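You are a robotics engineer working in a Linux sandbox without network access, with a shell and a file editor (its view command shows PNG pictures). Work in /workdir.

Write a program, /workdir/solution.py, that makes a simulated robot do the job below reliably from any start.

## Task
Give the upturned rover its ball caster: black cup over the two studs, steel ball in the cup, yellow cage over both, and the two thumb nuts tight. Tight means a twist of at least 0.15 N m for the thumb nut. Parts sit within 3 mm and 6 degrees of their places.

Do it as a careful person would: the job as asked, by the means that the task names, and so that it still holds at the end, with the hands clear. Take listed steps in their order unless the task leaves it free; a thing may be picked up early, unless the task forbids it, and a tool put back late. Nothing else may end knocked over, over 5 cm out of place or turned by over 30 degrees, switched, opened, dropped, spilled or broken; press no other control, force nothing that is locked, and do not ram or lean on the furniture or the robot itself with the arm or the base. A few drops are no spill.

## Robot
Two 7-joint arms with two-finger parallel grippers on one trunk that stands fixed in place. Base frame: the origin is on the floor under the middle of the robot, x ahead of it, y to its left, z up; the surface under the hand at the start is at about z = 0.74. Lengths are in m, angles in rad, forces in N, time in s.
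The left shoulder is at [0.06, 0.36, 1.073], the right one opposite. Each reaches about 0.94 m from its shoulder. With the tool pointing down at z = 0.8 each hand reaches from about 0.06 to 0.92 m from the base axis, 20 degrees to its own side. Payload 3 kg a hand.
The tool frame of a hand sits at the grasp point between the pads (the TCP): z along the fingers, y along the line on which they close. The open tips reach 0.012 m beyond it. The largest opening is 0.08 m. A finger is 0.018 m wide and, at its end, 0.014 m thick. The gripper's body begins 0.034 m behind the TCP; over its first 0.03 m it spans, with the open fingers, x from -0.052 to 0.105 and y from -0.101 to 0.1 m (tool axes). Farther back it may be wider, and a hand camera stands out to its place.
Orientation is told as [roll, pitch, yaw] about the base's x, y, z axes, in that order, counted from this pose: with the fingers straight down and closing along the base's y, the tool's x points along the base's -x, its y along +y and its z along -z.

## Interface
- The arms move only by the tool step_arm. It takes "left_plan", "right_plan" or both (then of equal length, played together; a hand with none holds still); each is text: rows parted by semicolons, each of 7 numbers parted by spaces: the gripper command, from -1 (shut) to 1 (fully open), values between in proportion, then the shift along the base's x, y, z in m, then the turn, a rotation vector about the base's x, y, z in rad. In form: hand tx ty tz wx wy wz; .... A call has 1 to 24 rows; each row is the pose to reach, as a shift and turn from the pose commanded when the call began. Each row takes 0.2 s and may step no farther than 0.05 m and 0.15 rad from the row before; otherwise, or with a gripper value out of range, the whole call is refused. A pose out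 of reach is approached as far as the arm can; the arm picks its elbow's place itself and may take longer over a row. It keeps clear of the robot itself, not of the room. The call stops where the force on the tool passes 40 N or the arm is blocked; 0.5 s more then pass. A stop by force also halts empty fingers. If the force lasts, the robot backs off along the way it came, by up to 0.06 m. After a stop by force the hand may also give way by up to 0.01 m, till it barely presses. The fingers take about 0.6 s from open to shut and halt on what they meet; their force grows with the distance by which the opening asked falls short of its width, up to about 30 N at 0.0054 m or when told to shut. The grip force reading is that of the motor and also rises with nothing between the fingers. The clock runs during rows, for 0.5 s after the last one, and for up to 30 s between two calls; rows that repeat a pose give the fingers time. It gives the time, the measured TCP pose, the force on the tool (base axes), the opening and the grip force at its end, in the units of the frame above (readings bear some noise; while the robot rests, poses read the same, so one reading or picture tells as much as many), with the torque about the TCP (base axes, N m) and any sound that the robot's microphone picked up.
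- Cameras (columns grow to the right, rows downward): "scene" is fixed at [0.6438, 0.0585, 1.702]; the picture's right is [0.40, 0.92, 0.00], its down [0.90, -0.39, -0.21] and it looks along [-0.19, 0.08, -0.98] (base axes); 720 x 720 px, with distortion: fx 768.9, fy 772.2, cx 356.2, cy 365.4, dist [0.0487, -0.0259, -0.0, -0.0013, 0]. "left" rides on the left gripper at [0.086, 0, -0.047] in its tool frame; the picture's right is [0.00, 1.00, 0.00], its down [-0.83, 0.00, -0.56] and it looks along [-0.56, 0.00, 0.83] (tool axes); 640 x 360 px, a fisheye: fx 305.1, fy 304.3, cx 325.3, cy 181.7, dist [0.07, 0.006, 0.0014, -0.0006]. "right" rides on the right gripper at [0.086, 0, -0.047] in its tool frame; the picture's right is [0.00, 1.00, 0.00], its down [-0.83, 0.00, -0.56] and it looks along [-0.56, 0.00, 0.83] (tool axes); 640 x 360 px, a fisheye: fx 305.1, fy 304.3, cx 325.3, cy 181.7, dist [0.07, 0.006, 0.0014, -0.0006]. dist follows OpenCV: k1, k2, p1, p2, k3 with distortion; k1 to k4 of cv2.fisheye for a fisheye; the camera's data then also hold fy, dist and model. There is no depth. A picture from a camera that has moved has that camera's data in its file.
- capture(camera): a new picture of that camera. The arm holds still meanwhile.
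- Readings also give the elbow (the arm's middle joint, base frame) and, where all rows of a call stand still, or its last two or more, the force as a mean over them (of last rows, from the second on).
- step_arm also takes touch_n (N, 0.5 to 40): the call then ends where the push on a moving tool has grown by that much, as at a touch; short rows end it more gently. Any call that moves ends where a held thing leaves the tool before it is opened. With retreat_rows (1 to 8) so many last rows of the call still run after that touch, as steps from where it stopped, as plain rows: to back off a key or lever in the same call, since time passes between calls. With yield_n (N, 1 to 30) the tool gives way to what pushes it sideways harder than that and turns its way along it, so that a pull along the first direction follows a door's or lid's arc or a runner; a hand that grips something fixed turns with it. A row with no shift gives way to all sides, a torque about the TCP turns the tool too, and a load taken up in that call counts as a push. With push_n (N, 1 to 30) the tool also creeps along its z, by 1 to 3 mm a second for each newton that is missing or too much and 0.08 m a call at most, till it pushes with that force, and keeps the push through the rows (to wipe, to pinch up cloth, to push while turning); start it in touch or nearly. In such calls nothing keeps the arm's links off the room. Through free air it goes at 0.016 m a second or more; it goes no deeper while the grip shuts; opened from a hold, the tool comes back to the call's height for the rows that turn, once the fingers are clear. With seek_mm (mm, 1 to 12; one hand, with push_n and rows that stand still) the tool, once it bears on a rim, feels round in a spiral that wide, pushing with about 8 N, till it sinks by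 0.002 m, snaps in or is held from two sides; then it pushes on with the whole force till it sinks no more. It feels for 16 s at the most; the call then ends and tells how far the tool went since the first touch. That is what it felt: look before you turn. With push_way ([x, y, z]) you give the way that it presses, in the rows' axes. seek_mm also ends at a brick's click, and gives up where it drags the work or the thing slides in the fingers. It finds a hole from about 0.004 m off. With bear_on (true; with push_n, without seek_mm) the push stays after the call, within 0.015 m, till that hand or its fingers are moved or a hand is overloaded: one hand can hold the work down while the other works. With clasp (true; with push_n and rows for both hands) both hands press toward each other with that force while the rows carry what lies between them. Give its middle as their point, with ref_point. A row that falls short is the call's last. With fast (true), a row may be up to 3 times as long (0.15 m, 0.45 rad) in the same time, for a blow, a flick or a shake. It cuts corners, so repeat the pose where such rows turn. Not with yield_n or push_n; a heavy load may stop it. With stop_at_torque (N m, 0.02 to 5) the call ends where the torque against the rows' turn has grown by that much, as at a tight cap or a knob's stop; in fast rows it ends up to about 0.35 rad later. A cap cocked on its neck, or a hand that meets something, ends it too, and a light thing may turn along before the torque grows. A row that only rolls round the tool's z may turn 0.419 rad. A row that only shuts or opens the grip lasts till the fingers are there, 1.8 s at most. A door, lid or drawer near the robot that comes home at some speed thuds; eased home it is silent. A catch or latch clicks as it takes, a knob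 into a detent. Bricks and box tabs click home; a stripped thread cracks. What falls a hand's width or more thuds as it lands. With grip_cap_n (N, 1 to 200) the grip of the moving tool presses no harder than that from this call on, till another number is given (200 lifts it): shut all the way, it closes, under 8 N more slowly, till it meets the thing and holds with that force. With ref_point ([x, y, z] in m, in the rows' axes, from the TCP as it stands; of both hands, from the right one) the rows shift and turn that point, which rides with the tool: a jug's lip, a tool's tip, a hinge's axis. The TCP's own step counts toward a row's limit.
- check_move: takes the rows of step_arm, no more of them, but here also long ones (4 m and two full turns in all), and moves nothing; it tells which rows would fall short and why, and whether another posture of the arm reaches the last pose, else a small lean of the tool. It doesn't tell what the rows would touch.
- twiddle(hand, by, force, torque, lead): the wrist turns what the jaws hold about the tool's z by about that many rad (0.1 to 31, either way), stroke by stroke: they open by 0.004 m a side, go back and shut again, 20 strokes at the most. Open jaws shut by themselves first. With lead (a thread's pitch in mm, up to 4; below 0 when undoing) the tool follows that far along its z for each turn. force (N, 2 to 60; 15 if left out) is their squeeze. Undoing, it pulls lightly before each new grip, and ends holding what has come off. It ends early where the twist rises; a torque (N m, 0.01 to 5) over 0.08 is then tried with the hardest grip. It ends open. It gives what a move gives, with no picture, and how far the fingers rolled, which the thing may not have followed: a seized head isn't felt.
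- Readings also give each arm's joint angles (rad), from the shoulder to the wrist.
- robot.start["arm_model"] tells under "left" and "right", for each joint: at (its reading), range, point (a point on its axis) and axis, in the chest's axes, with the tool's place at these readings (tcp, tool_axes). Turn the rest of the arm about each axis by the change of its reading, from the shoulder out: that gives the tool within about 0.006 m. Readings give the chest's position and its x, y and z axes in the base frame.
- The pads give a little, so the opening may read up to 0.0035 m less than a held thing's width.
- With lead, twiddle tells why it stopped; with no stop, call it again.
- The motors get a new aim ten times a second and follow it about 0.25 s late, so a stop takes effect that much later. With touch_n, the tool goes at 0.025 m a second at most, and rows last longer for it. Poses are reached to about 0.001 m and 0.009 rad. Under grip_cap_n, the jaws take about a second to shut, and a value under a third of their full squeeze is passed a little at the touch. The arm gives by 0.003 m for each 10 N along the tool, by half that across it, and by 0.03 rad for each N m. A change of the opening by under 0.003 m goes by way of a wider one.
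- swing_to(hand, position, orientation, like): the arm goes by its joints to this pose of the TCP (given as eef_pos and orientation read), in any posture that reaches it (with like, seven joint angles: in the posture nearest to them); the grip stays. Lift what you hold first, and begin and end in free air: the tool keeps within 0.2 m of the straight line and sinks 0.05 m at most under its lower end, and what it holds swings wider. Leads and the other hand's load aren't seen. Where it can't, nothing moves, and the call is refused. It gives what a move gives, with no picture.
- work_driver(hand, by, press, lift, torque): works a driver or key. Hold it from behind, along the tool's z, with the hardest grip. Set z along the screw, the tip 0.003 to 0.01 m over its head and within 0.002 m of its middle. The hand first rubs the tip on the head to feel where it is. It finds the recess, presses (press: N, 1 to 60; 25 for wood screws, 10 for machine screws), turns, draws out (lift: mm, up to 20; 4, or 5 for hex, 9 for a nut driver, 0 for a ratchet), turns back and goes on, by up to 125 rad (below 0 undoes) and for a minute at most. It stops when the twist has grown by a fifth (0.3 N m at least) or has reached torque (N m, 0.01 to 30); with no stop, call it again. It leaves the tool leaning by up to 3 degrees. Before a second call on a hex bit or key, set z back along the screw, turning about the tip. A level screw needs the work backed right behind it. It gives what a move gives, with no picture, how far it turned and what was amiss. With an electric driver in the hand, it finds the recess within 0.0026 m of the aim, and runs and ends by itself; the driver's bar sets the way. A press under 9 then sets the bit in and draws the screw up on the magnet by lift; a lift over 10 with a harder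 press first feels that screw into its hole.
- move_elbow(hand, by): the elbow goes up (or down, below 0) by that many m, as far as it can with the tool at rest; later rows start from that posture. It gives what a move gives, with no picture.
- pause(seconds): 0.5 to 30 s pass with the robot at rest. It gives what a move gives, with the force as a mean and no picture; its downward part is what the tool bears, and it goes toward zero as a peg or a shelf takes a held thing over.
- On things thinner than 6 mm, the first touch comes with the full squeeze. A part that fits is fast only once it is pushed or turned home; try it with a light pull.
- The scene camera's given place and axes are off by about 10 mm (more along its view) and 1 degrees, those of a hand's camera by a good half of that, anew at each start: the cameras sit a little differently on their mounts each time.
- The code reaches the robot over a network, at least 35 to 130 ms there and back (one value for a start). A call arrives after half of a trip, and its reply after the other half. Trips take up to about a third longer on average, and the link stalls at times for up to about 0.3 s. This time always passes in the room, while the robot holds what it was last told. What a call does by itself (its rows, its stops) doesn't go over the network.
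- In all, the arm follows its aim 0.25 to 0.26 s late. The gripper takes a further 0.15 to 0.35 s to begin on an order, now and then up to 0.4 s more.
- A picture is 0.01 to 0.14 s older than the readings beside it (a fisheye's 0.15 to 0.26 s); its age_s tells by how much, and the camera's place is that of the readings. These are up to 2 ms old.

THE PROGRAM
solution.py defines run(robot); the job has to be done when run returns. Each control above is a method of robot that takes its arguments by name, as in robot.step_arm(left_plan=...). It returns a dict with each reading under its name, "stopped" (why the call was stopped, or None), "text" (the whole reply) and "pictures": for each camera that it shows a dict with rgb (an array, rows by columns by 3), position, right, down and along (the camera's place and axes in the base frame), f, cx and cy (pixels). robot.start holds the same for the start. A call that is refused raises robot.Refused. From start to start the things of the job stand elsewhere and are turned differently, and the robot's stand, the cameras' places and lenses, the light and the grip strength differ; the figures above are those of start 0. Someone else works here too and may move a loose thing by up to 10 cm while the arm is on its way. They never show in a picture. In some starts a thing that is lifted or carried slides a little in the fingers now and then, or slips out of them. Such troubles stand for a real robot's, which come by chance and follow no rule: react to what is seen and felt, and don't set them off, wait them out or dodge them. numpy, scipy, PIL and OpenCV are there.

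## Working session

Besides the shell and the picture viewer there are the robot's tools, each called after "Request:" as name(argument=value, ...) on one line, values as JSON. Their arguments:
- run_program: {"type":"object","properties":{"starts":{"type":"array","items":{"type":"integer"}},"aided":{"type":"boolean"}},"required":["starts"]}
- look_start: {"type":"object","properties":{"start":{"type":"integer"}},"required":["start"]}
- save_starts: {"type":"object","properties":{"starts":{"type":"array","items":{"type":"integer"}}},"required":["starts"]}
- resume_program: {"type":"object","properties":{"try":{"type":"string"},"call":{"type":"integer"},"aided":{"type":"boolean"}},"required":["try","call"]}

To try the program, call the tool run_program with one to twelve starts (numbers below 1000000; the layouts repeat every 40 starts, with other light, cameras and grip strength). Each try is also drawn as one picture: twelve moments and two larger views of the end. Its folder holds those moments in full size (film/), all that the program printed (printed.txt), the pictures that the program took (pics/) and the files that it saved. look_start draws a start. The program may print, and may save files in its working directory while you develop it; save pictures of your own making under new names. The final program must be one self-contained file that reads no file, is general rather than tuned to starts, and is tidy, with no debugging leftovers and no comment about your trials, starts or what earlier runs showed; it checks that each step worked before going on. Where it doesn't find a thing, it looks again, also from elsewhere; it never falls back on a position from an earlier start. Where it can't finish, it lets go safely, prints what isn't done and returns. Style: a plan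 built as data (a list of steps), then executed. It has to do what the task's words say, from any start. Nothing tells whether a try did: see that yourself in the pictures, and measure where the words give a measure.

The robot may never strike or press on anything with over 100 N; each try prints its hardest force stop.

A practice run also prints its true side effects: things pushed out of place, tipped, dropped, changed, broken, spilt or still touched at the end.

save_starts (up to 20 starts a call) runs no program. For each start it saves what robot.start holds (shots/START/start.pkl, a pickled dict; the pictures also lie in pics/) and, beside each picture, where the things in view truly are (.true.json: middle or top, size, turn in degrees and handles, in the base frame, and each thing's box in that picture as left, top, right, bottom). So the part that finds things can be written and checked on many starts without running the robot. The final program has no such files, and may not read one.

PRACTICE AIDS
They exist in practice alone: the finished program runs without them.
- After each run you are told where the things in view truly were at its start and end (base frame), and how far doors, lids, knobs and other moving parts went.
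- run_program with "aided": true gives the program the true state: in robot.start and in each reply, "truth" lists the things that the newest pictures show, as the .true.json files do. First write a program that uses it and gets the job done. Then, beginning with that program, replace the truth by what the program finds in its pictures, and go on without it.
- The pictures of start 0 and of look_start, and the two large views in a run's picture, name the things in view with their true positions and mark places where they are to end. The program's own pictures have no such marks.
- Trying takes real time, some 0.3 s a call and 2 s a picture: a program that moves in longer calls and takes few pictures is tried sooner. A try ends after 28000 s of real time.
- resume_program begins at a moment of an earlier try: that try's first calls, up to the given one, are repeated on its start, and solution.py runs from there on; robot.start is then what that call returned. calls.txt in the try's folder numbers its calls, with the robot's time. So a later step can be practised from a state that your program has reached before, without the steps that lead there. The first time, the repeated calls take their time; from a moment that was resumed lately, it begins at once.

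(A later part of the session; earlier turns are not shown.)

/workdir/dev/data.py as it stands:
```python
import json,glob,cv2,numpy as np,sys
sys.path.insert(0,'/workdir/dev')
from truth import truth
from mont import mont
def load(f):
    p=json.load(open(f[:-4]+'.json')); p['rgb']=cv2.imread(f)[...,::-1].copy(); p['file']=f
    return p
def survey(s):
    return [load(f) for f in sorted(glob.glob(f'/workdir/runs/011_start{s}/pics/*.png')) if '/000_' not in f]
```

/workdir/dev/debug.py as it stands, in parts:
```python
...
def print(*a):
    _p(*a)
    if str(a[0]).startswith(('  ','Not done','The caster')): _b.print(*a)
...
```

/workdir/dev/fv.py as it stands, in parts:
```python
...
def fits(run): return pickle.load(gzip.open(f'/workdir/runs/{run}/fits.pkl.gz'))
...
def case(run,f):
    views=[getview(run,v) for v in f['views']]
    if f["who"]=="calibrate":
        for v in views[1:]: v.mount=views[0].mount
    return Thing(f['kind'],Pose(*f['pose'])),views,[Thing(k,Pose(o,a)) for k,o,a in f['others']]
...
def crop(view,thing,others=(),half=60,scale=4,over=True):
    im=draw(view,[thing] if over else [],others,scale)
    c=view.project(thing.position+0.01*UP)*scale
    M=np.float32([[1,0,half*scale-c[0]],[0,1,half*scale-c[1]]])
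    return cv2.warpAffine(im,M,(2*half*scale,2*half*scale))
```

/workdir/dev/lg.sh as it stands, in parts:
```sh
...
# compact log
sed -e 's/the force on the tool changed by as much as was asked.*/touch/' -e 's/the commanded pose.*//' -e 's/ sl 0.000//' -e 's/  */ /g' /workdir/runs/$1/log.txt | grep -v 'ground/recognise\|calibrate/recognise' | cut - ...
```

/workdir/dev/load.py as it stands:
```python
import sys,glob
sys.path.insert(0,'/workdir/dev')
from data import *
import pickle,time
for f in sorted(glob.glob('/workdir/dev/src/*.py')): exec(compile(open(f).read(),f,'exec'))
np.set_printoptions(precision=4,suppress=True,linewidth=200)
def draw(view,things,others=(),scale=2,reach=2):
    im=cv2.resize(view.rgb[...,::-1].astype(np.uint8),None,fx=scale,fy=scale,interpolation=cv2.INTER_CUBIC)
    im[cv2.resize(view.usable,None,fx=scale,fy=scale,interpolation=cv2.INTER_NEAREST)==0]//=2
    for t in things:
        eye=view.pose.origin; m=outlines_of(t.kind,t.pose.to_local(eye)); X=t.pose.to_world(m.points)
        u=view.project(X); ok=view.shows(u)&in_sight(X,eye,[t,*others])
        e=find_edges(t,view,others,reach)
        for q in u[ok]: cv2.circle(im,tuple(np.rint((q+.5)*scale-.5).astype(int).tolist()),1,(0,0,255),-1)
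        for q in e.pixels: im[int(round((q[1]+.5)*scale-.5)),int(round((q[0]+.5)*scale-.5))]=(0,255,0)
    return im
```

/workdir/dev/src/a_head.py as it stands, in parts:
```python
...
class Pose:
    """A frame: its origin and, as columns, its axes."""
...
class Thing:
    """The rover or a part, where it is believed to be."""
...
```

```bash
cd /workdir; sed -n 228,268p runs/025_start30/calls_log.txt | sed -e 's/the force on the tool changed by as much as was asked.*/touch/' -e 's/the commanded pose.*//' | cut -c1-560
```

```text
#228 t=376.7 capture {'camera': 'left'} 
#229 t=378.0 step_arm {} right rows=1 p=[0.3795, -0.418, 1.0788] o=[-0.005, -0.002, 0.0] F=[-0.3, 0.4, 0.7] T=[0.03, 0.01, 0.01] w=0.0125 ['stops so far: 1, the hardest at 40 N']
#230 t=379.8 step_arm {} left rows=6 p=[0.5217, 0.1848, 0.8798] o=[-0.006, 0.004, 0.0] F=[0.5, 1.1, -0.6] T=[-0.05, -0.01, 0.02] w=0.0366 ['stops so far: 1, the hardest at 40 N']
#231 t=383.9 step_arm {'touch_n': 4.0} left rows=18 p=[0.5214, 0.1848, 0.7897] o=[-0.002, -0.003, -0.002] F=[1.2, 0.5, 0.6] T=[-0.01, 0.01, -0.01] w=0.0366 ['stops so far: 1, the hardest at 40 N']
#232 t=384.9 pause {'seconds': 0.5} ['stops so far: 1, the hardest at 40 N']
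#233 t=384.9 capture {'camera': 'left'} 
#234 t=385.9 step_arm {} left rows=1 p=[0.5223, 0.1844, 0.7893] o=[-0.002, -0.003, -0.002] F=[0.6, -0.7, 0.3] T=[0.02, 0.04, 0.01] w=0.0366 ['stops so far: 1, the hardest at 40 N']
#235 t=388.0 step_arm {'touch_n': 4.0} left rows=8 p=[0.5227, 0.1849, 0.7542] o=[-0.002, -0.002, -0.002] F=[1.2, 0.4, 0.5] T=[0.04, 0.0, 0.01] w=0.0366 ['stops so far: 1, the hardest at 40 N']
#236 t=389.2 step_arm {} left rows=1 p=[0.5226, 0.1849, 0.7541] o=[-0.002, -0.002, -0.002] F=[-1.2, -0.8, 0.6] T=[-0.02, -0.01, 0.0] w=0.0244 ['stops so far: 1, the hardest at 40 N']
#237 t=390.5 step_arm {} left rows=4 p=[0.5203, 0.1833, 0.8799] o=[-0.002, -0.002, -0.002] F=[0.6, 0.1, -1.0] T=[0.01, 0.0, 0.01] w=0.0244 ['stops so far: 1, the hardest at 40 N']
#238 t=393.3 step_arm {} left rows=11 p=[0.6778, -0.0515, 0.8804] o=[-0.005, 0.004, -1.438] F=[0.0, -0.1, -0.9] T=[-0.03, -0.01, 0.01] w=0.0238 ['stops so far: 1, the hardest at 40 N']
#239 t=394.3 pause {'seconds': 0.5} ['stops so far: 1, the hardest at 40 N']
#240 t=394.3 capture {'camera': 'left'} 
#241 t=397.4 step_arm {'touch_n': 4.0} left rows=10 p=[0.6813, -0.054, 0.8337] o=[0.002, -0.002, -1.443] F=[0.0, 0.2, -0.3] T=[0.01, 0.02, 0.0] w=0.0238 ['stops so far: 1, the hardest at 40 N', "stopped in row 10 (left hand): touch
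#242 t=398.3 step_arm {} left rows=2 p=[0.6827, -0.0536, 0.8802] o=[0.002, -0.002, -1.443] F=[-0.1, -0.5, -0.3] T=[0.02, 0.05, 0.03] w=0.0238 ['stops so far: 1, the hardest at 40 N']
#243 t=399.1 step_arm {} left rows=1 p=[0.6817, -0.0539, 0.8796] o=[-0.005, -0.005, -1.444] F=[-0.5, 0.0, -0.6] T=[0.0, -0.03, 0.0] w=0.0238 ['stops so far: 1, the hardest at 40 N']
#244 t=400.1 pause {'seconds': 0.5} ['stops so far: 1, the hardest at 40 N']
#245 t=400.1 capture {'camera': 'left'} 
#246 t=402.8 step_arm {'touch_n': 4.0} left rows=10 p=[0.6804, -0.0538, 0.8329] o=[-0.005, -0.003, -1.444] F=[0.5, 0.3, -1.0] T=[0.0, -0.02, -0.01] w=0.0238 ['stops so far: 1, the hardest at 40 N']
#247 t=403.9 pause {'seconds': 0.5} ['stops so far: 1, the hardest at 40 N']
#248 t=405.0 step_arm {'touch_n': 4.0} left rows=4 p=[0.6805, -0.0537, 0.8283] o=[-0.003, -0.003, -1.444] F=[-0.8, 1.0, -0.6] T=[0.03, -0.07, 0.01] w=0.0238 ['stops so far: 1, the hardest at 40 N', "stopped in row 3 (left hand): touch
#249 t=406.1 step_arm {'touch_n': 8.0} left rows=3 p=[0.6805, -0.0537, 0.8283] o=[-0.003, -0.003, -1.444] F=[0.6, 1.2, 0.1] T=[-0.01, -0.04, -0.03] w=0.0238 ['stops so far: 1, the hardest at 40 N', "stopped in row 3 (left hand): touch
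#250 t=419.0 step_arm {'push_n': 8, 'seek_mm': 3} left rows=2 p=[0.6785, -0.0448, 0.8269] o=[0.002, -0.014, -1.464] F=[-0.6, -6.6, 8.3] T=[-0.19, -0.04, 0.03] w=0.0238 ['the left tool went since the first touch: [-0.0021, 0.0088, -0.0013]', 'stops so far: 1, the hardest at 40 N']
#251 t=420.7 step_arm {} left rows=2 p=[0.6782, -0.0402, 0.8742] o=[0.0, -0.002, -1.464] F=[-0.5, 0.5, -7.1] T=[0.08, -0.14, -0.1] w=0.0238 ['stops so far: 1, the hardest at 40 N']
#252 t=421.7 pause {'seconds': 0.5} ['stops so far: 1, the hardest at 40 N']
#253 t=422.5 step_arm {} left rows=1 p=[0.6793, -0.0442, 0.8809] o=[-0.004, -0.016, -1.458] F=[-0.8, 0.2, -8.2] T=[0.01, -0.16, -0.05] w=0.0239 ['stops so far: 1, the hardest at 40 N']
#254 t=424.0 step_arm {} left rows=1 p=[0.6824, -0.0535, 0.8816] o=[-0.005, -0.005, -1.442] F=[0.2, 1.9, -5.3] T=[-0.08, -0.06, -0.1] w=0.0239 ['stops so far: 1, the hardest at 40 N']
#255 t=425.0 pause {'seconds': 0.5} ['stops so far: 1, the hardest at 40 N']
#256 t=425.0 capture {'camera': 'left'} 
#257 t=425.9 step_arm {} right rows=1 p=[0.3796, -0.4181, 1.0788] o=[-0.005, -0.002, 0.0] F=[-0.1, -0.4, 0.5] T=[-0.03, 0.0, 0.0] w=0.0125 ['stops so far: 1, the hardest at 40 N']
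#258 t=427.9 step_arm {} left rows=6 p=[0.6011, -0.0755, 0.9911] o=[-0.003, -0.01, -0.733] F=[-0.3, 0.8, 0.2] T=[0.01, -0.06, -0.01] w=0.0 ['heard: thud', 'stops so far: 1, the hardest at 40 N', 'stopped in row 6 (left hand): the held thing left the tool; 
#259 t=428.9 pause {'seconds': 0.5} ['heard: thud, thud, thud', 'stops so far: 1, the hardest at 40 N']
#260 t=430.4 step_arm {} left rows=1 p=[0.6012, -0.0751, 0.9904] o=[-0.003, -0.01, -0.733] F=[0.1, 0.2, 1.0] T=[0.02, 0.0, -0.01] w=0.0081 ['stops so far: 1, the hardest at 40 N']
#261 t=431.4 pause {'seconds': 0.5} ['stops so far: 1, the hardest at 40 N']
#262 t=432.2 step_arm {} right rows=1 p=[0.3801, -0.419, 1.0801] o=[-0.005, -0.002, 0.0] F=[0.1, -0.5, -0.5] T=[-0.02, 0.02, 0.0] w=0.0125 ['stops so far: 1, the hardest at 40 N']
#263 t=433.9 step_arm {} left rows=6 p=[0.68, -0.0536, 0.8794] o=[-0.004, -0.002, -1.443] F=[0.2, -1.0, -0.1] T=[0.01, 0.02, -0.01] w=0.032 ['stops so far: 1, the hardest at 40 N']
#264 t=434.9 pause {'seconds': 0.5} ['stops so far: 1, the hardest at 40 N']
#265 t=434.9 capture {'camera': 'left'} 
#266 t=436.8 step_arm {} left rows=6 p=[0.5935, -0.0765, 0.9924] o=[0.0, -0.005, -0.688] F=[0.7, 0.3, -1.4] T=[-0.03, 0.03, 0.01] w=0.032 ['stops so far: 1, the hardest at 40 N']
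#267 t=437.9 pause {'seconds': 0.5} ['stops so far: 1, the hardest at 40 N']
#268 t=437.9 capture {'camera': 'left'} 
```

```bash
cd /workdir; for s in 25 29; do echo == $s; n=$(grep -n "stops so far" runs/025_start$s/calls_log.txt | head -1 | cut -d: -f1); sed -n $((n-5)),$((n+4))p runs/025_start$s/calls_log.txt | sed -e 's/the force on the tool changed by as much as was asked.*/touch/' -e 's/the commanded pose.*//' | cut -c1-600; done
```

```text
== 25
#324 t=584.5 step_arm {} left rows=1 p=[0.6188, -0.0872, 0.8161] o=[-0.002, -0.002, -1.03] F=[-1.7, 0.3, 0.5] T=[0.06, 0.09, 0.32] w=0.0245 []
#325 t=586.0 step_arm {} left rows=1 p=[0.6188, -0.0871, 0.816] o=[-0.002, -0.002, -1.042] F=[0.2, 0.1, -0.6] T=[-0.02, 0.0, -0.03] w=0.0324 []
#326 t=587.5 step_arm {} left rows=4 p=[0.6192, -0.0872, 0.8175] o=[0.002, 0.0, -1.504] F=[0.3, -0.5, -1.6] T=[0.01, 0.02, 0.0] w=0.0324 []
#327 t=588.3 step_arm {} left rows=1 p=[0.6207, -0.0868, 0.8419] o=[0.0, 0.0, -1.503] F=[-0.5, 0.5, -0.9] T=[-0.02, 0.01, -0.01] w=0.0324 []
#328 t=589.5 step_arm {} left rows=1 p=[0.6207, -0.087, 0.8423] o=[0.0, 0.0, -1.503] F=[0.9, -0.1, 0.7] T=[0.01, -0.01, 0.0] w=0.0125 []
#329 t=591.1 step_arm {'touch_n': 3.0} left rows=4 p=[0.6195, -0.0861, 0.8273] o=[0.0, 0.0, -1.503] F=[-0.5, -0.1, 0.2] T=[0.01, 0.0, -0.02] w=0.0125 ['stops so far: 1, the hardest at 40 N', 'stopped in row 4 (left hand): the force on the tool passed its limit at 40 N (the readings are from after the stop); 
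#330 t=592.1 step_arm {} left rows=2 p=[0.6205, -0.0858, 0.8803] o=[0.0, 0.0, -1.503] F=[0.0, -0.3, -0.3] T=[-0.02, 0.06, 0.02] w=0.0125 ['stops so far: 1, the hardest at 40 N']
#331 t=593.2 pause {'seconds': 0.5} ['stops so far: 1, the hardest at 40 N']
#332 t=594.3 pause {'seconds': 0.5} ['stops so far: 1, the hardest at 40 N']
#333 t=598.4 step_arm {} left rows=17 p=[0.3784, 0.4199, 1.0775] o=[-0.007, -0.003, -0.004] F=[-0.4, 0.1, -0.5] T=[0.01, 0.02, 0.01] w=0.0125 ['stops so far: 1, the hardest at 40 N']
== 29
#323 t=574.4 step_arm {} left rows=1 p=[0.6055, -0.0622, 0.8165] o=[0.0, -0.005, -1.494] F=[-3.0, -1.2, 2.3] T=[-0.11, -0.06, 0.36] w=0.0242 []
#324 t=576.3 step_arm {} left rows=1 p=[0.6055, -0.0622, 0.8164] o=[0.0, -0.005, -1.494] F=[-0.2, -0.1, 0.4] T=[0.03, -0.01, -0.02] w=0.0324 []
#325 t=577.4 step_arm {} left rows=2 p=[0.6055, -0.0627, 0.816] o=[0.002, -0.006, -1.73] F=[-0.6, -0.3, 0.2] T=[-0.01, -0.02, -0.02] w=0.0324 []
#326 t=578.2 step_arm {} left rows=1 p=[0.6056, -0.0613, 0.8391] o=[0.0, -0.006, -1.728] F=[-0.6, 0.2, -0.7] T=[0.0, 0.0, 0.01] w=0.0324 []
#327 t=579.4 step_arm {} left rows=1 p=[0.6057, -0.0614, 0.8396] o=[0.002, -0.006, -1.728] F=[0.8, -0.1, -0.3] T=[0.01, 0.0, 0.01] w=0.0122 []
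#328 t=580.9 step_arm {'touch_n': 3.0} left rows=4 p=[0.606, -0.0614, 0.8271] o=[0.0, -0.005, -1.726] F=[-1.1, 0.0, 1.7] T=[-0.01, 0.04, 0.0] w=0.0122 ['stops so far: 1, the hardest at 40 N', 'stopped in row 4 (left hand): the force on the tool passed its limit at 40 N (the readings are from after the stop); 
#329 t=581.9 step_arm {} left rows=2 p=[0.6054, -0.0619, 0.8791] o=[0.002, -0.005, -1.728] F=[0.9, -0.2, -0.5] T=[0.0, 0.0, 0.01] w=0.0122 ['stops so far: 1, the hardest at 40 N']
#330 t=583.0 pause {'seconds': 0.5} ['stops so far: 1, the hardest at 40 N']
#331 t=584.1 pause {'seconds': 0.5} ['stops so far: 1, the hardest at 40 N']
#332 t=588.1 step_arm {} left rows=17 p=[0.3787, 0.4215, 1.0822] o=[-0.003, -0.004, 0.004] F=[0.5, -0.5, -0.6] T=[0.05, -0.01, -0.02] w=0.0122 ['stops so far: 1, the hardest at 40 N']
```

```bash
cd /workdir; grep -h "measure_grip" runs/0[12]*/log.txt | wc -l; for f in runs/0[12]*/log.txt; do grep "measure_grip" $f | sed -e 's/  */ /g' | python3 -c "
import sys,re,numpy as np
for l in sys.stdin:
    m=re.search(r'measure_grip (\w+) (\[.*?\]) sup ([\d.]+).*moved \[(.*?)\] err \[(.*?)\]',l)
    if not m: continue
    mv=np.array(m.group(4).split(),float); er=np.array(m.group(5).split(),float)
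    if float(m.group(3))<0.6 or abs(er[2])>2.5 or np.abs(mv).max()>2: print('$f'[5:-8],m.group(1),m.group(2),m.group(3),mv,er, re.search(r'sl [\d.]+',l).group(0))
"; done
```

```text
185
014_start0 nut ['150l'] 0.49 [-0.3  1.1  0.1] [-0.1  1.1 -0.4] sl 0.001
014_start1 nut ['199l'] 0.58 [-0.3  0.9  0.4] [-0.   1.7  0.9] sl 0.013
014_start5 nut ['328r'] 0.57 [ 0.2 -0.3 -0.3] [0.6 0.1 0.2] sl 0.001
014_start6 nut ['505r'] 0.43 [ 0.3  0.3 -1.3] [ 1.7  0.6 -0.7] sl 0.009
015_start13 cup ['120r'] 0.78 [0.3 3.1 0.3] [-0.8  3.1  8.7] sl 0.138
015_start13 nut ['354l'] 0.55 [1.  0.2 0.1] [ 1.  -0.4 -0.4] sl 0.003
015_start13 nut ['362l'] 0.58 [-0.2 -0.2  0.1] [ 0.7  0.  -0.4] sl 0.001
015_start13 nut ['375l'] 0.57 [-0.3 -0.9 -0.2] [ 0.7  0.1 -0.8] sl 0.004
015_start13 nut ['451l'] 0.59 [ 0.2 -0.6 -0.6] [0.3 0.4 0.2] sl 0.004
015_start13 nut ['460l'] 0.57 [0.1 0.  0.1] [ 1.  -0.2  0.2] sl 0.004
015_start13 nut ['498l'] 0.59 [0.5 0.9 0.5] [0.6 0.9 0.3] sl 0.003
015_start13 nut ['512l'] 0.57 [ 0.2 -0.9 -0.5] [ 0.5 -0.1 -0.1] sl 0.004
015_start13 nut ['529l'] 0.57 [-0.1  0.5  0.4] [0.9 0.5 0.1] sl 0.000
015_start14 nut ['458r'] 0.53 [-0.5 -0.6  0.6] [-0.6 -0.5  0.3] sl 0.007
015_start3 nut ['207l'] 0.49 [ 1.2  0.2 -0.1] [-0.   0.4  0.1] sl 0.008
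015_start39 nut ['391r'] 0.58 [ 0.5 -1.1 -3.8] [ 0.5 -1.5  1.6] sl 0.003
015_start8 cup ['115r'] 0.82 [ 1.1  2.2 -0.1] [0.8 2.  0.1] sl 0.006
015_start8 nut ['437l'] 0.55 [0.  1.2 0.5] [-0.2  0.1  0.4] sl 0.005
017_start13 nut ['410l'] 0.56 [ 0.3  0.3 -0.1] [-0.  -0.3  0.1] sl 0.009
017_start13 nut ['528l'] 0.58 [ 0.3  1.5 -0. ] [ 0.4 -0.4 -0.1] sl 0.012
020_start13 nut ['267l'] 0.55 [1.  0.  0.2] [1.4 1.8 0.3] sl 0.001
020_start17 nut ['302l'] 0.58 [0.9 0.1 0.4] [ 0.8  0.5 -0.3] sl 0.004
020_start18 nut ['208l'] 0.40 [1.  0.1 0.6] [ 0.7  0.3 -0.3] sl 0.003
020_start19 nut ['179l'] 0.20 [ 0.2 -0.5 -1.4] [ 0.6 -0.3  0. ] sl 0.007
020_start19 nut ['386l'] 0.28 [ 0.5 -0.7 -1. ] [ 1.4 -0.5 -1.6] sl 0.003
020_start4 nut ['244l'] 0.48 [-1.  -0.2  0.6] [-1.2 -0.6  0.1] sl 0.004
020_start4 nut ['472r'] 0.52 [-0.  -1.  -0.4] [ 1.  -1.3  0.1] sl 0.002
020_start9 nut ['408r'] 0.48 [-0.9  0.9  0.3] [-0.9  1.5  0.4] sl 0.005
021_start16 nut ['650r'] 0.85 [-0.7  0.2 -3.5] [-0.1 -0.3  0.5] sl 0.012
022_start10 nut ['211r'] 0.56 [-0.1 -1.   0.7] [-0.5 -0.4  0. ] sl 0.012
022_start20 nut ['608r'] 0.44 [-0.   1.  -0.7] [ 0.7  0.2 -0.6] sl 0.004
022_start21 nut ['274l'] 0.55 [-0.6 -1.   0.4] [-0.5 -1.2 -0.9] sl 0.010
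022_start23 cup ['111r'] 0.88 [-2.1  1.  -0.9] [-2.4 -0.6  0.5] sl 0.002
022_start23 nut ['366r'] 0.46 [-1.2  0.8  0.6] [-0.4  1.2 -1.7] sl 0.008
022_start23 nut ['560l'] 0.47 [0.3 1.1 0.1] [ 0.4  0.  -0. ] sl 0.004
022_start24 nut ['235r'] 0.35 [ 1.1 -0.6 -0.1] [ 2.  -1.1 -0.4] sl 0.001
022_start24 nut ['421l'] 0.49 [-0.3  0.2  0. ] [-0.6 -0.2  0.1] sl 0.009
022_start27 nut ['442l'] 0.58 [-0.4  1.   0.5] [-0.5  0.5  0.4] sl 0.004
022_start28 nut ['248l'] 0.57 [0.7 0.5 0.3] [ 0.7 -0.1  1. ] sl 0.006
022_start31 nut ['324r'] 0.43 [-0.1  1.3  0.2] [-0.3  1.3  0.7] sl 0.005
022_start31 nut ['511r'] 0.18 [-0.5  1.3 -0.5] [0.5 1.3 0.7] sl 0.002
022_start31 nut ['513r'] 0.24 [-0.8  1.1 -0.5] [ 0.3  1.5 -0.5] sl 0.003
023_start15 nut ['195r'] 0.56 [-0.7 -0.9 -0.3] [-0.6 -1.8  1. ] sl 0.005
023_start15 nut ['379l'] 0.37 [ 0.7 -0.7 -0.1] [-0.2 -0.1 -0.6] sl 0.000
023_start2 nut ['189l'] 0.56 [-0.4 -0.4 -0.8] [-0.1 -0.1 -0.9] sl 0.011
023_start22 nut ['199l'] 0.40 [ 0.4 -0.4 -0.2] [ 0.2 -0.   0.6] sl 0.003
023_start32 nut ['500r'] 0.56 [ 0.9  0.7 -0.5] [ 1.4  1.6 -0. ] sl 0.005
023_start33 cup ['071l'] 0.41 [-3.3 -1.2  7.6] [-4.8 -0.5  7.3] sl 0.094
023_start33 cup ['099l'] 0.86 [ 2.1  0.1 -0.1] [ 0.8  0.4 -0.4] sl 0.010
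023_start33 nut ['250r'] 0.56 [-0.9  0.2 -0.1] [-0.3 -0.2  0.8] sl 0.006
023_start33 nut ['455l'] 0.33 [-0.   1.3 -0.6] [ 0.3  0.8 -0.7] sl 0.002
023_start38 nut ['203l'] 0.56 [-0.4  0.2 -0.2] [-0.1 -0.2 -0. ] sl 0.008
023_start38 nut ['427r'] 0.42 [-0.3  0.1 -0.5] [ 0.3 -0.5  0.3] sl 0.004
023_start7 nut ['181l'] 0.57 [-0.1 -0.   0.1] [-0.6 -0.3  0. ] sl 0.005
025_start11 nut ['199l'] 0.46 [1.  0.9 0.1] [ 1.  -0.4 -0.1] sl 0.008
025_start11 nut ['422r'] 0.59 [-0.1 -0.9  0.6] [ 0.5 -1.1  0.8] sl 0.004
025_start25 nut ['238l'] 0.58 [ 0.3 -0.1  0.1] [ 0.7 -0.3 -0.3] sl 0.011
025_start26 nut ['387l'] 0.41 [-0.6  0.1  0.6] [ 0.1 -0.3 -0.9] sl 0.003
025_start29 nut ['183l'] 0.54 [ 1.1  0.2 -0.3] [ 0.7  0.1 -0.7] sl 0.002
025_start30 nut ['394l'] 0.18 [-0.1 -0.   0.1] [-0.2 -0.7  7. ] sl 0.004
025_start30 nut ['400l'] 0.22 [-0.1  1.1 -0. ] [-0.5  0.4  7.2] sl 0.005
025_start30 nut ['425l'] 0.24 [ 1.  -0.   0.1] [ 1.1 -2.3 14.9] sl 0.004
025_start35 nut ['229l'] 0.57 [ 0.9 -0.1 -0.8] [ 1.3 -0.7 -1.6] sl 0.007
025_start35 nut ['404l'] 0.41 [ 0.8 -0.2 -0.9] [ 0.8 -0.8 -1.8] sl 0.003
025_start36 nut ['178l'] 0.29 [-0.9  0.4 -0.1] [-1.6  0.8  1. ] sl 0.001
025_start36 nut ['381r'] 0.24 [ 1.3 -0.3  0.1] [ 0.6 -0.   0.5] sl 0.002
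```

```bash
cd /workdir; cat dev/src/a_head.py | sed -n 1,260p
```

```text
"""Fit the ball caster to the upturned rover.

The cameras survey the table, models of the parts are fitted to the edges in close views,
and every approach is guarded by touch.  The job is a list of steps (see make_plan); each
step checks its own result and is tried again when it fails.
"""
import copy
from collections import namedtuple

import cv2
import numpy as np
from scipy.spatial.transform import Rotation

# ---------------------------------------------------------------- measures (m, rad, N)

TABLE_Z = 0.74
BOARD_HEIGHT = 0.005

# The rover's frame lies on its deck midway between the studs; x runs through both studs
# and y toward the motors.
DECK_HEIGHT, DECK_THICKNESS = 0.050, 0.007
DECK_HALF_WIDTH, DECK_FRONT, DECK_BACK = 0.071, -0.0297, 0.1322
STUD_X, STUD_RADIUS, STUD_HEIGHT = 0.052, 0.0029, 0.024
MOTOR_X, MOTOR_Y, MOTOR_HALF_X, MOTOR_HALF_Y, MOTOR_HEIGHT = 0.046, 0.1043, 0.0209, 0.0202, 0.0215
WHEEL_X, WHEEL_HALF_WIDTH, WHEEL_RADIUS, WHEEL_TOP = 0.088, 0.010, 0.038, 0.045

# Cup, cage and nut have their frames in the middle of their undersides, the ball at its foot.
PLATE_HALF_LENGTH, PLATE_HALF_WIDTH, PLATE_THICKNESS = 0.0657, 0.0207, 0.0061
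HOLE_RADIUS = 0.0036
Boss = namedtuple("Boss", "radius bore top")
BOSS = {"cup": Boss(0.0149, 0.0094, 0.024), "cage": Boss(0.0192, 0.0112, 0.036)}
NUT_RADIUS, NUT_BORE, NUT_HEIGHT = 0.0125, 0.0034, 0.013
BALL_RADIUS = 0.0125

PLATES = {"cup", "cage"}

SHOULDER = {"left": np.array([0.06, 0.36, 1.073]), "right": np.array([0.06, -0.36, 1.073])}
FULL_OPENING, FINGERTIP = 0.08, 0.012
UP = np.array([0.0, 0.0, 1.0])
YAWS = np.arange(24) * np.pi / 12


class Setback(Exception):
    """An action did not have the effect that it should have had."""


class Blocked(Setback):
    """A hand met something on its way to this pose."""

    def __init__(self, message, pose):
        super().__init__(message)
        self.pose = pose


class WrongWayUp(Setback):
    """A nut slides down its stud without taking the thread."""


# ---------------------------------------------------------------- geometry

def rotation(vector):
    return Rotation.from_rotvec(vector).as_matrix()


def rotation_vector(matrix):
    return Rotation.from_matrix(matrix).as_rotvec()


def heading(angle):
    return np.stack([np.cos(angle), np.sin(angle), np.zeros_like(angle)], axis=-1)


def bearing(vector):
    return float(np.arctan2(vector[1], vector[0]))


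def wrap(angle, period=2 * np.pi):
    return (angle + period / 2) % period - period / 2


def ramp(values, low, high):
    return np.clip((values - low) / (high - low), 0.0, 1.0)


def at_height(point, z):
    return np.array([point[0], point[1], z])


def flat_distance(a, b):
    return float(np.hypot(a[0] - b[0], a[1] - b[1]))


class Pose:
    """A frame: its origin and, as columns, its axes."""

    def __init__(self, origin, axes=None):
        self.origin = np.array(origin, float)
        self.axes = np.eye(3) if axes is None else axes

    @staticmethod
    def turned(origin, yaw, lean=0.0):
        """A frame turned about the vertical and then leant about its own y."""
        return Pose(origin, rotation(yaw * UP) @ rotation([0.0, lean, 0.0]))

    def __matmul__(self, other):
        return Pose(self.to_world(other.origin), self.axes @ other.axes)

    def inverse(self):
        return Pose(-self.axes.T @ self.origin, self.axes.T)

    def to_world(self, points):
        return np.asarray(points) @ self.axes.T + self.origin

    def to_local(self, points):
        return (np.asarray(points) - self.origin) @ self.axes

    def nudged(self, change):
        """The frame shifted by change[:3] and turned by change[3:], in its own axes."""
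        return self @ Pose(change[:3], rotation(change[3:]))

    def shifted(self, shift):
        return Pose(self.origin + shift, self.axes)

    @property
    def yaw(self):
        return bearing(self.axes[:, 0])

    @property
    def slant(self):
        return float(np.arccos(np.clip(self.axes[2, 2], -1.0, 1.0)))


def rolled(pose, angle):
    return pose @ Pose.turned(np.zeros(3), angle)


# ---------------------------------------------------------------- shapes

Solid = namedtuple("Solid", "x y half_x half_y bottom top is_round")


def box(x, y, half_x, half_y, bottom, top):
    return Solid(x, y, half_x, half_y, bottom, top, False)


def cylinder(x, y, radius, bottom, top):
    return Solid(x, y, radius, radius, bottom, top, True)


def sideways_distance(solid, x, y):
    """How far points lie outside the solid as seen from above (below 0: inside)."""
    if solid.is_round:
        return np.hypot(x - solid.x, y - solid.y) - solid.half_x
    return np.maximum(abs(x - solid.x) - solid.half_x, abs(y - solid.y) - solid.half_y)


def solid_points(solid, spacing):
    """A lattice of points that fills a box or covers a cylinder's side."""
    spans = [(solid.x - solid.half_x, solid.x + solid.half_x),
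             (solid.y - solid.half_y, solid.y + solid.half_y), (solid.bottom, solid.top)]
    ticks = [np.linspace(low, high, int((high - low) / spacing) + 2) for low, high in spans]
    if solid.is_round:
        rim = solid.half_x * heading(np.arange(16) * np.pi / 8) + (solid.x, solid.y, 0.0)
        return np.concatenate([rim + z * UP for z in ticks[2]])
    return np.stack(np.meshgrid(*ticks), axis=-1).reshape(-1, 3)


DECK = box(0.0, (DECK_FRONT + DECK_BACK) / 2, DECK_HALF_WIDTH, (DECK_BACK - DECK_FRONT) / 2,
           -DECK_THICKNESS, 0.0)
STUDS = [cylinder(side * STUD_X, 0.0, STUD_RADIUS, 0.0, STUD_HEIGHT) for side in (-1, 1)]
MOTORS = [box(side * MOTOR_X, MOTOR_Y, MOTOR_HALF_X, MOTOR_HALF_Y, 0.0, MOTOR_HEIGHT)
          for side in (-1, 1)]
WHEELS = [box(side * WHEEL_X, MOTOR_Y, WHEEL_HALF_WIDTH, WHEEL_RADIUS,
              WHEEL_TOP - 2 * WHEEL_RADIUS, WHEEL_TOP) for side in (-1, 1)]
PLATE = box(0.0, 0.0, PLATE_HALF_LENGTH, PLATE_HALF_WIDTH, 0.0, PLATE_THICKNESS)
SOLIDS = {
    "rover": [DECK, *STUDS, *MOTORS, *WHEELS],
    "cup": [PLATE, cylinder(0.0, 0.0, BOSS["cup"].radius, PLATE_THICKNESS, BOSS["cup"].top)],
    "cage": [PLATE, cylinder(0.0, 0.0, BOSS["cage"].radius, PLATE_THICKNESS, BOSS["cage"].top)],
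    "nut": [cylinder(0.0, 0.0, NUT_RADIUS, 0.0, NUT_HEIGHT)],
    "ball": [cylinder(0.0, 0.0, BALL_RADIUS, 0.0, 2 * BALL_RADIUS)],
}

# A hand's frame is at its grasp point; with the fingers down, z is up, the fingers close
# along y and the camera is on the side of -x.  The palm is a cross of body and camera mount.
PALM = [box(0.0, 0.0, 0.03, 0.101, 0.034, 0.064), box(-0.0265, 0.0, 0.0785, 0.027, 0.034, 0.064)]


def finger_solids(opening):
    return [box(0.0, side * (opening + thickness) / 2, 0.009, thickness / 2, bottom, top)
            for side in (-1, 1)
            for thickness, bottom, top in ((0.016, -FINGERTIP, 0.006), (0.024, 0.006, 0.034))]


class Thing:
    """The rover or a part, where it is believed to be."""

    def __init__(self, kind, pose):
        self.kind = kind
        self.pose = pose

    @property
    def position(self):
        return self.pose.origin

    def distance(self, points, with_space_below=False):
        """How far points lie outside the thing, or outside it and all that it covers."""
        x, y, z = np.moveaxis(self.pose.to_local(points), -1, 0)
        distances = []
        for solid in SOLIDS[self.kind]:
            above = z - solid.top
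            upright = above if with_space_below else np.maximum(above, solid.bottom - z)
            distances.append(np.maximum(sideways_distance(solid, x, y), upright))
        return np.min(distances, axis=0)


def middle(thing):
    return thing.pose.to_world([0.0, DECK.y if thing.kind == "rover" else 0.0, 0.0])
```

```bash
cd /workdir; cat dev/src/b_vision.py
```

```text
# ---------------------------------------------------------------- pictures

class Mount:
    """How a camera really sits, as a nudge from where it is said to sit."""

    def __init__(self):
        self.error = np.zeros(6)
        self.calibrated = False


class Grid:
    """Square cells over the table; rows run along x and columns along y."""

    def __init__(self, low, high, step):
        self.low, self.step = np.array(low[:2]), step
        ticks = [np.arange(low[axis], high[axis] + step / 2, step) for axis in (0, 1)]
        self.x, self.y = np.meshgrid(*ticks, indexing="ij")

    @staticmethod
    def around(centre, radius, step):
        return Grid(centre - radius, centre + radius, step)

    def points(self, z):
        return np.stack([self.x, self.y, np.full_like(self.x, z)], axis=-1)

    def read(self, values, points):
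        cells = np.rint((points[..., :2] - self.low) / self.step).astype(int)
        cells = np.clip(cells, 0, np.array(self.x.shape) - 1)
        return values[cells[..., 0], cells[..., 1]]

    def disc(self, radius):
        size = 2 * int(round(radius / self.step)) + 1
        return cv2.getStructuringElement(cv2.MORPH_ELLIPSE, (size, size))


class View:
    """A picture and the camera that took it."""

    def __init__(self, picture, mount):
        self.rgb = np.asarray(picture["rgb"], np.float32)
        self.lens = picture
        self.mount = mount
        self.stated_pose = Pose(picture["position"], np.column_stack(
            [picture["right"], picture["down"], picture["along"]]))
        self.usable = np.zeros(self.rgb.shape[:2], np.uint8)
        self.usable[3:-3, 3:-3] = 1

    @property
    def pose(self):
        return self.stated_pose.nudged(self.mount.error)

    def project(self, points, pose=None):
        x, y, z = np.moveaxis((pose or self.pose).to_local(points), -1, 0)
        off_axis = np.hypot(x, y) + 1e-12
        angle = np.arctan2(off_axis, z)
        k = self.lens["dist"]
        if self.lens["model"] == "fisheye":
            angle = np.minimum(angle, 1.5)
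            radius = angle * np.polyval([k[3], k[2], k[1], k[0], 1.0], angle ** 2)
        else:
            slope = np.tan(np.minimum(angle, 0.9))
            radius = slope * np.polyval([k[4], k[1], k[0], 1.0], slope ** 2)
        return np.stack([self.lens["cx"] + self.lens["f"] * radius * x / off_axis,
                         self.lens["cy"] + self.lens["fy"] * radius * y / off_axis], axis=-1)

    def colours(self, pixels):
        pixels = pixels.astype(np.float32)
        return cv2.remap(self.rgb, pixels[..., 0], pixels[..., 1], cv2.INTER_CUBIC,
                         borderMode=cv2.BORDER_REPLICATE).clip(0, 255)

    def shows(self, pixels):
        cells = np.clip(np.rint(pixels).astype(int), 0, np.array(self.usable.shape[::-1]) - 1)
        return self.usable[cells[..., 1], cells[..., 0]] > 0

    def without(self, pose, solids):
        """The same view, less the part of the picture that these solids cover."""
        view = copy.copy(self)
        view.usable = self.usable.copy()
        for solid in solids:
            pixels = self.project(pose.to_world(solid_points(solid, 0.02)))
            hull = cv2.convexHull(np.rint(pixels).astype(np.int32))
            cv2.fillConvexPoly(view.usable, hull, 0)
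            cv2.polylines(view.usable, [hull], True, 0, 5 if self.mount.calibrated else 40)
        return view

    def from_above(self, grid, z):
        """The picture laid onto a level grid, and which cells it shows."""
        pixels = self.project(grid.points(z))
        return self.colours(pixels), self.shows(pixels)


# ---------------------------------------------------------------- outlines

# An outline runs anticlockwise as the camera sees it.  Its cue weighs red, green and blue so
# that the inside exceeds the outside; with no cue any contrast will do.
Outline = namedtuple("Outline", "points tangents cues")
BLUE, YELLOW = np.array([-1.0, -0.3, 0.3]), np.array([0.6, 0.4, -1.0])
DARK, ANY = np.array([-0.15, -0.25, -0.6]), np.zeros(3)
EDGE_SPACING = 0.002


def outline(points, tangents, cue):
    return Outline(points, np.broadcast_to(tangents, points.shape),
                   np.broadcast_to(cue, points.shape))


def line(start, end, cue, trim):
    start, end = np.array(start), np.array(end)
    length = np.linalg.norm(end - start)
    tangent = (end - start) / length
    along = np.linspace(trim, length - trim, max(2, int((length - 2 * trim) / EDGE_SPACING)))
    return outline(start + along[:, None] * tangent, tangent, cue)


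def arc(centre, radius, cue, start=0.0, end=2 * np.pi):
    count = max(2, int((end - start) * max(radius / EDGE_SPACING * 1.3, 3.0)))
    angles = start + (np.arange(count) + 0.5) / count * (end - start)
    return outline(centre + radius * heading(angles), heading(angles + np.pi / 2), cue)


def box_outlines(solid, eye, cue, trim, with_creases=False):
    """The box's silhouette and, if asked for, the top edges of the sides that face the eye."""
    signs = np.array([(1, -1), (1, 1), (-1, 1), (-1, -1)])
    corners = signs * (solid.half_x, solid.half_y) + (solid.x, solid.y)
    outlines = []
    for side, (start, end) in enumerate(zip(corners, np.roll(corners, -1, axis=0))):
        facing = (eye[:2] - start) @ heading(side * np.pi / 2)[:2] / (eye[2] - solid.top)
        z = solid.bottom if facing > 0 else solid.top
        outlines.append(line([*start, z], [*end, z], cue, trim))
        if with_creases and facing > 0.6:
            outlines.append(line([*start, solid.top], [*end, solid.top], ANY, trim))
    return outlines


def cylinder_outlines(solid, eye, cue, trim):
    """The far rim, the two flanks and the near foot."""
    foot, top = (np.array([solid.x, solid.y, z]) for z in (solid.bottom, solid.top))
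    radius, toward, span = solid.half_x, bearing(eye - foot), flat_distance(eye, foot)
    if span <= radius:
        return [arc(top, radius, cue)]
    half = np.arccos(radius / span)
    right, left = radius * heading(toward + half), radius * heading(toward - half)
    return [arc(top, radius, cue, toward + half, toward - half + 2 * np.pi),
            line(foot + right, top + right, cue, trim), line(top + left, foot + left, cue, trim),
            arc(foot, radius, cue, toward - half, toward + half)]


def outlines_of(kind, eye):
    """The edges of a thing as seen from the eye, all in the thing's own frame."""
    if kind == "rover":
        parts = box_outlines(DECK, eye, BLUE, 0.004)
        for stud in STUDS:
            parts += cylinder_outlines(stud, eye, ANY, 0.002)[1:3]
        for motor in MOTORS:
            parts += box_outlines(motor, eye, ANY, 0.008)
    elif kind == "nut":
        parts = cylinder_outlines(SOLIDS[kind][0], eye, YELLOW, 0.002)
        parts.append(arc(NUT_HEIGHT * UP, NUT_BORE, -YELLOW + 2 * DARK))
    else:
        cue = DARK if kind == "cup" else YELLOW
        parts = box_outlines(PLATE, eye, cue, 0.003, with_creases=True)
        parts += cylinder_outlines(SOLIDS[kind][1], eye, ANY, 0.002)[:3]
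        parts.append(arc(BOSS[kind].top * UP, BOSS[kind].bore, ANY))
        parts += [arc(np.array([stud.x, 0.0, PLATE_THICKNESS]), HOLE_RADIUS, ANY)
                  for stud in STUDS]
    return Outline(*(np.concatenate(column) for column in zip(*parts)))


# ---------------------------------------------------------------- fitting models to edges

Edges = namedtuple("Edges", "view points pixels normals expected")
Fit = namedtuple("Fit", "pose support")
FAINTEST_EDGE = 0.05

# How far a fit may expect to move a thing along and about its own axes.
HELD_STILL = 1e-6
LEVEL = np.array([0.02, 0.02, HELD_STILL, HELD_STILL, HELD_STILL, 0.2])
UPRIGHT = np.array([0.02, 0.02, 0.002, HELD_STILL, HELD_STILL, 0.2])
LYING = np.array([0.01, 0.01, 0.0005, 0.02, 0.02, 0.2])
FREE = np.array([0.01, 0.01, 0.005, 0.02, 0.02, 0.2])
TUMBLED = np.array([0.01, 0.01, 0.01, 0.1, 0.1, 0.2])
ON_RIM = np.array([0.002, 0.01, 0.01, 0.3, HELD_STILL, HELD_STILL])
MOUNT_SPREAD = np.array([0.006, 0.006, 0.006, 0.012, 0.012, 0.012])


def in_sight(points, eye, things):
    """Which points are hidden from the eye by none of the things."""
    steps = np.geomspace(0.002, 0.14, 36)
    rays = (eye - points) / np.linalg.norm(eye - points, axis=1, keepdims=True)
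    path = points[:, None] + steps[:, None] * rays[:, None]
    seen = np.ones(len(points), bool)
    for thing in things:
        seen &= (thing.distance(path) > 0.02 * steps - 0.0004).all(axis=1)
    return seen


def find_edges(thing, view, others, reach):
    """The strongest edge within reach (pixels) across each visible point of the outlines."""
    eye = view.pose.origin
    model = outlines_of(thing.kind, thing.pose.to_local(eye))
    points = thing.pose.to_world(model.points)
    pixels = view.project(points)
    tangents = view.project(thing.pose.to_world(model.points + 1e-4 * model.tangents)) - pixels
    stride = np.linalg.norm(tangents, axis=1, keepdims=True) + 1e-12
    tangents /= stride
    normals = np.column_stack([-tangents[:, 1], tangents[:, 0]])
    cued = model.cues.any(axis=1)
    visible = view.shows(pixels) & in_sight(points, eye, [thing, *others]) & (stride[:, 0] > 0.03)
    if reach > 3 and cued.any():
        visible &= cued

    offsets = np.arange(-reach - 1.0, reach + 1.1, 0.25)
    across = pixels[:, None] + offsets[:, None] * normals[:, None]
    profiles = np.mean([view.colours(across + side * tangents[:, None]) for side in (-1, 0, 1)], 0)
    steps = profiles[:, :-6] - profiles[:, 6:]
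    offsets = offsets[3:-3]
    strength = np.where(cued[:, None], (steps * model.cues[:, None]).sum(axis=2),
                        np.sqrt((steps ** 2).mean(axis=2)))
    strength /= profiles.mean(axis=(1, 2))[:, None] + 30.0

    rows = np.arange(len(points))
    best = np.clip(strength.argmax(axis=1), 1, len(offsets) - 2)
    before, peak, after = (strength[rows, best + k] for k in (-1, 0, 1))
    found = visible & (peak > FAINTEST_EDGE) & (peak >= before) & (peak >= after)
    offset = offsets[best] + 0.125 * (before - after) / np.minimum(before - 2 * peak + after, -1e-9)
    return Edges(view, model.points[found], (pixels + offset[:, None] * normals)[found],
                 normals[found], int(visible.sum()))


def fit(thing, views, spread, others=(), reaches=(9, 6, 3, 2, 2), apparent=None):
    """Move a thing's model onto the edges in the views, and tell how much of it the last shows.

    Given where the thing appears to be in each view, their common mount is corrected too.
    """
    mount, calibrate = views[0].mount, apparent is not None
    others = [other for other in others if flat_distance(other.position, thing.position) < 0.25]
    spread = np.concatenate([spread, MOUNT_SPREAD]) if calibrate else spread
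    state = np.concatenate([np.zeros(6), mount.error]) if calibrate else np.zeros(6)

    def misfit(state):
        pose = thing.pose.nudged(state[:6])
        gaps = []
        for seen in edges:
            camera = seen.view.stated_pose.nudged(state[6:]) if calibrate else None
            pixels = seen.view.project(pose.to_world(seen.points), camera)
            gaps.append(((pixels - seen.pixels) * seen.normals).sum(axis=1))
        return np.concatenate(gaps)

    for reach in reaches:
        guesses, apparent = apparent or [thing.pose.nudged(state[:6])] * len(views), None
        edges = [find_edges(Thing(thing.kind, guess), view, others, reach)
                 for guess, view in zip(guesses, views)]
        gaps = misfit(state)
        slopes = np.column_stack([(misfit(state + nudge) - gaps) / 1e-6
                                  for nudge in 1e-6 * np.eye(len(state))])
        change = np.zeros_like(state)
        for scale in np.geomspace(reach, max(0.6, reach / 5), 8):
            weighted = slopes.T / (1 + ((gaps + slopes @ change) / scale) ** 2)
            change = -np.linalg.solve(weighted @ slopes + np.diag(spread ** -2.0),
                                      weighted @ gaps + state / spread ** 2)
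        state = state + change
        if calibrate:
            mount.error = state[6:]

    agreeing = abs(misfit(state)[sum(len(seen.points) for seen in edges[:-1]):]) < 1.0
    return Fit(thing.pose.nudged(state[:6]), float(agreeing.sum() / max(edges[-1].expected, 24)))


def close_fit(thing, views, spread, others=()):
    """Fit a thing that is seen from so near that its creases may be taken for its outline.

    Where the views cannot be reconciled, the last one decides.
    """
    first = fit(thing, views, spread, others, reaches=(12, 8, 5, 3, 2, 2))
    nearby = [Thing(thing.kind, first.pose @ Pose(0.001 * heading(angle)))
              for angle in np.arange(4) * np.pi / 2]
    fits = [first] + [fit(guess, views, spread, others, reaches=(3, 2, 2)) for guess in nearby]
    if len(views) > 1 and max(result.support for result in fits) < 0.6:
        fits.append(close_fit(thing, views[-1:], spread, others))
    return max(fits, key=lambda result: result.support)


def ball_likeness(view, centres):
    """A ball has a faint rim; it mirrors calm ground below its horizon and lamps above it."""
    toward = view.pose.origin - centres.mean(axis=0)
    pixel = np.linalg.norm(toward) / view.lens["f"]
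    toward /= np.linalg.norm(toward)
    across = np.cross(toward, [1.0, 1.0, 0.0])
    across /= np.linalg.norm(across)
    axes = np.array([across, np.cross(toward, across), toward])

    def shade(offsets):
        return np.log(view.colours(view.project(centres[:, None] + offsets)) + 12.0)

    rim = heading(np.arange(40) * np.pi / 20) @ axes
    inside, outside, beyond = (shade((BALL_RADIUS + k * pixel) * rim) for k in (-1, 1, 3))
    edge = abs(outside - inside).mean(axis=2) - abs(beyond - outside).mean(axis=2)

    disc = np.mgrid[-8:9, -8:9].reshape(2, -1).T / 8.0
    disc = disc[np.linalg.norm(disc, axis=1) < 0.97]
    facing = np.sqrt(1 - (disc ** 2).sum(axis=1))
    normals = np.column_stack([disc, facing]) @ axes
    rise = 2 * facing * normals[:, 2] - toward[2]
    ground, room = rise < -0.1, rise > 0.05
    mirrored = shade(BALL_RADIUS * normals)
    mirrored -= np.median(mirrored[:, ground], axis=1, keepdims=True)
    odd, bright = ramp(abs(mirrored).max(axis=2), 0.1, 0.3), ramp(mirrored.min(axis=2), 0.15, 0.5)
    return (np.clip(edge / 0.1, -1, 1).mean(axis=1) + (0.27 * odd + 0.4 * bright)[:, room].mean(1)
            - (0.18 * odd + 1.5 * bright)[:, ground].mean(axis=1))


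def fit_ball(ball, views):
    """Find the ball near its believed place in each view, and cross the lines of sight."""
    centre = ball.position + BALL_RADIUS * UP
    centres = Grid.around(centre, 0.01, 0.0006).points(centre[2]).reshape(-1, 3)
    rises = np.linspace(-0.008, 0.008, 33)
    tracks, supports = [], []
    for view in views:
        likeness = ball_likeness(view, centres)
        ray = centres[likeness.argmax()] - view.pose.origin
        tracks.append(view.pose.origin + ray + np.outer(rises / ray[2], ray) - BALL_RADIUS * UP)
        supports.append(likeness.max())
    costs = np.var(tracks, axis=0).sum(axis=1) / 0.0006 ** 2 + (rises / 0.005) ** 2
    foot = tracks[-1][np.where(tracks[-1][:, 2] > TABLE_Z - 0.0003, costs, np.inf).argmin()]
    return Fit(Pose(foot, ball.pose.axes), float(min(supports)))
```

```bash
cd /workdir; cat dev/fv.py dev/t19.py; ls runs/025_start30/pics | head -80 | tr '\n' ' '
```

```text
from load import *
import gzip
def fits(run): return pickle.load(gzip.open(f'/workdir/runs/{run}/fits.pkl.gz'))
def getview(run,v):
    tag,pos,err,bits=v
    cam={'l':'left','r':'right','s':'scene'}[tag[-1]]
    L=sorted(f for f in glob.glob(f'/workdir/runs/{run}/pics/*_{cam}.json') )
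    d=[np.linalg.norm(np.array(json.load(open(f))['position'])-pos) for f in L]
    best=(0,load(L[int(np.argmin(d))][:-5]+'.png'))
    m=Mount(); m.error=err.copy(); m.calibrated=True
    V=View(best[1],m); V.usable=np.unpackbits(bits)[:V.usable.size].reshape(V.usable.shape)
    return V
def case(run,f):
    views=[getview(run,v) for v in f['views']]
    if f["who"]=="calibrate":
        for v in views[1:]: v.mount=views[0].mount
    return Thing(f['kind'],Pose(*f['pose'])),views,[Thing(k,Pose(o,a)) for k,o,a in f['others']]
def truepose(f):
    def tp(t):
        p=Pose.turned(t['centre'],np.radians(t.get('yaw',0)))
        return Pose(at_height(p.to_world([0,-.056,0]),.79) if f['kind']=='rover' else at_height(p.origin,t['foot_top_z'][0]),p.axes)
    return min(map(tp,f['truth']),key=lambda p:np.linalg.norm(p.origin-f['pose'][0])) if f['truth'] else None
def crop(view,thing,others=(),half=60,scale=4,over=True):
    im=draw(view,[thing] if over else [],others,scale)
    c=view.project(thing.position+0.01*UP)*scale
    M=np.float32([[1,0,half*scale-c[0]],[0,1,half*scale-c[1]]])
    return cv2.warpAffine(im,M,(2*half*scale,2*half*scale))
from fv import *
run=sys.argv[1]; tags=sys.argv[2].split(','); kind=sys.argv[3]
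ims=[]
for tag in tags:
    f=[f for f in fits(run) if f['views'][-1][0]==tag and f['kind']==kind][-1]
    t,views,others=case(run,f); t=Thing(kind,Pose(*f['out']))
    ims.append(crop(views[-1],t,others,half=int(sys.argv[4]),scale=int(sys.argv[5]),over=False))
cv2.imwrite('m1.png',np.hstack(ims))
000_left.json 000_left.png 000_right.json 000_right.png 000_scene.json 000_scene.png 003_scene.json 003_scene.png 007_right.json 007_right.png 011_right.json 011_right.png 014_right.json 014_right.png 018_right.json 018_right.png 022_right.json 022_right.png 025_right.json 025_right.png 030_left.json 030_left.png 034_left.json 034_left.png 037_left.json 037_left.png 041_left.json 041_left.png 044_left.json 044_left.png 048_left.json 048_left.png 053_left.json 053_left.png 061_left.json 061_left.png 070_left.json 070_left.png 074_left.json 074_left.png 079_left.json 079_left.png 088_left.json 088_left.png 104_left.json 104_left.png 109_left.json 109_left.png 114_left.json 114_left.png 122_left.json 122_left.png 132_left.json 132_left.png 135_left.json 135_left.png 139_left.json 139_left.png 144_left.json 144_left.png 159_right.json 159_right.png 164_right.json 164_right.png 172_right.json 172_right.png 185_right.json 185_right.png 265_left.json 265_left.png 271_left.json 271_left.png 278_left.json 278_left.png 284_left.json 284_left.png 296_left.json 296_left.png 305_left.json 305_left.png 
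```

```bash
cd /workdir/dev; cat load.py; cat > t20.py <<'EOF'
from fv import *
ims=[]
for spec in sys.argv[1:]:
    run,tag=spec.split(':')
    f=[f for f in fits(run) if f['views'][-1][0]==tag and f['who']=='measure_grip'][-1]
    t,views,others=case(run,f)
    ims.append(np.vstack([crop(views[-1],t,others,half=70,scale=2,over=False),crop(views[-1],Thing(t.kind,Pose(*f['out'])),others,half=70,scale=2,over=True)]))
cv2.imwrite('m1.png',np.hstack(ims))
EOF
python3 t20.py 025_start30:394l 025_start36:381r 022_start31:511r 020_start19:179l 025_start25:238l
```

```text
import sys,glob
sys.path.insert(0,'/workdir/dev')
from data import *
import pickle,time
for f in sorted(glob.glob('/workdir/dev/src/*.py')): exec(compile(open(f).read(),f,'exec'))
np.set_printoptions(precision=4,suppress=True,linewidth=200)
def draw(view,things,others=(),scale=2,reach=2):
    im=cv2.resize(view.rgb[...,::-1].astype(np.uint8),None,fx=scale,fy=scale,interpolation=cv2.INTER_CUBIC)
    im[cv2.resize(view.usable,None,fx=scale,fy=scale,interpolation=cv2.INTER_NEAREST)==0]//=2
    for t in things:
        eye=view.pose.origin; m=outlines_of(t.kind,t.pose.to_local(eye)); X=t.pose.to_world(m.points)
        u=view.project(X); ok=view.shows(u)&in_sight(X,eye,[t,*others])
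        e=find_edges(t,view,others,reach)
        for q in u[ok]: cv2.circle(im,tuple(np.rint((q+.5)*scale-.5).astype(int).tolist()),1,(0,0,255),-1)
        for q in e.pixels: im[int(round((q[1]+.5)*scale-.5)),int(round((q[0]+.5)*scale-.5))]=(0,255,0)
    return im
```

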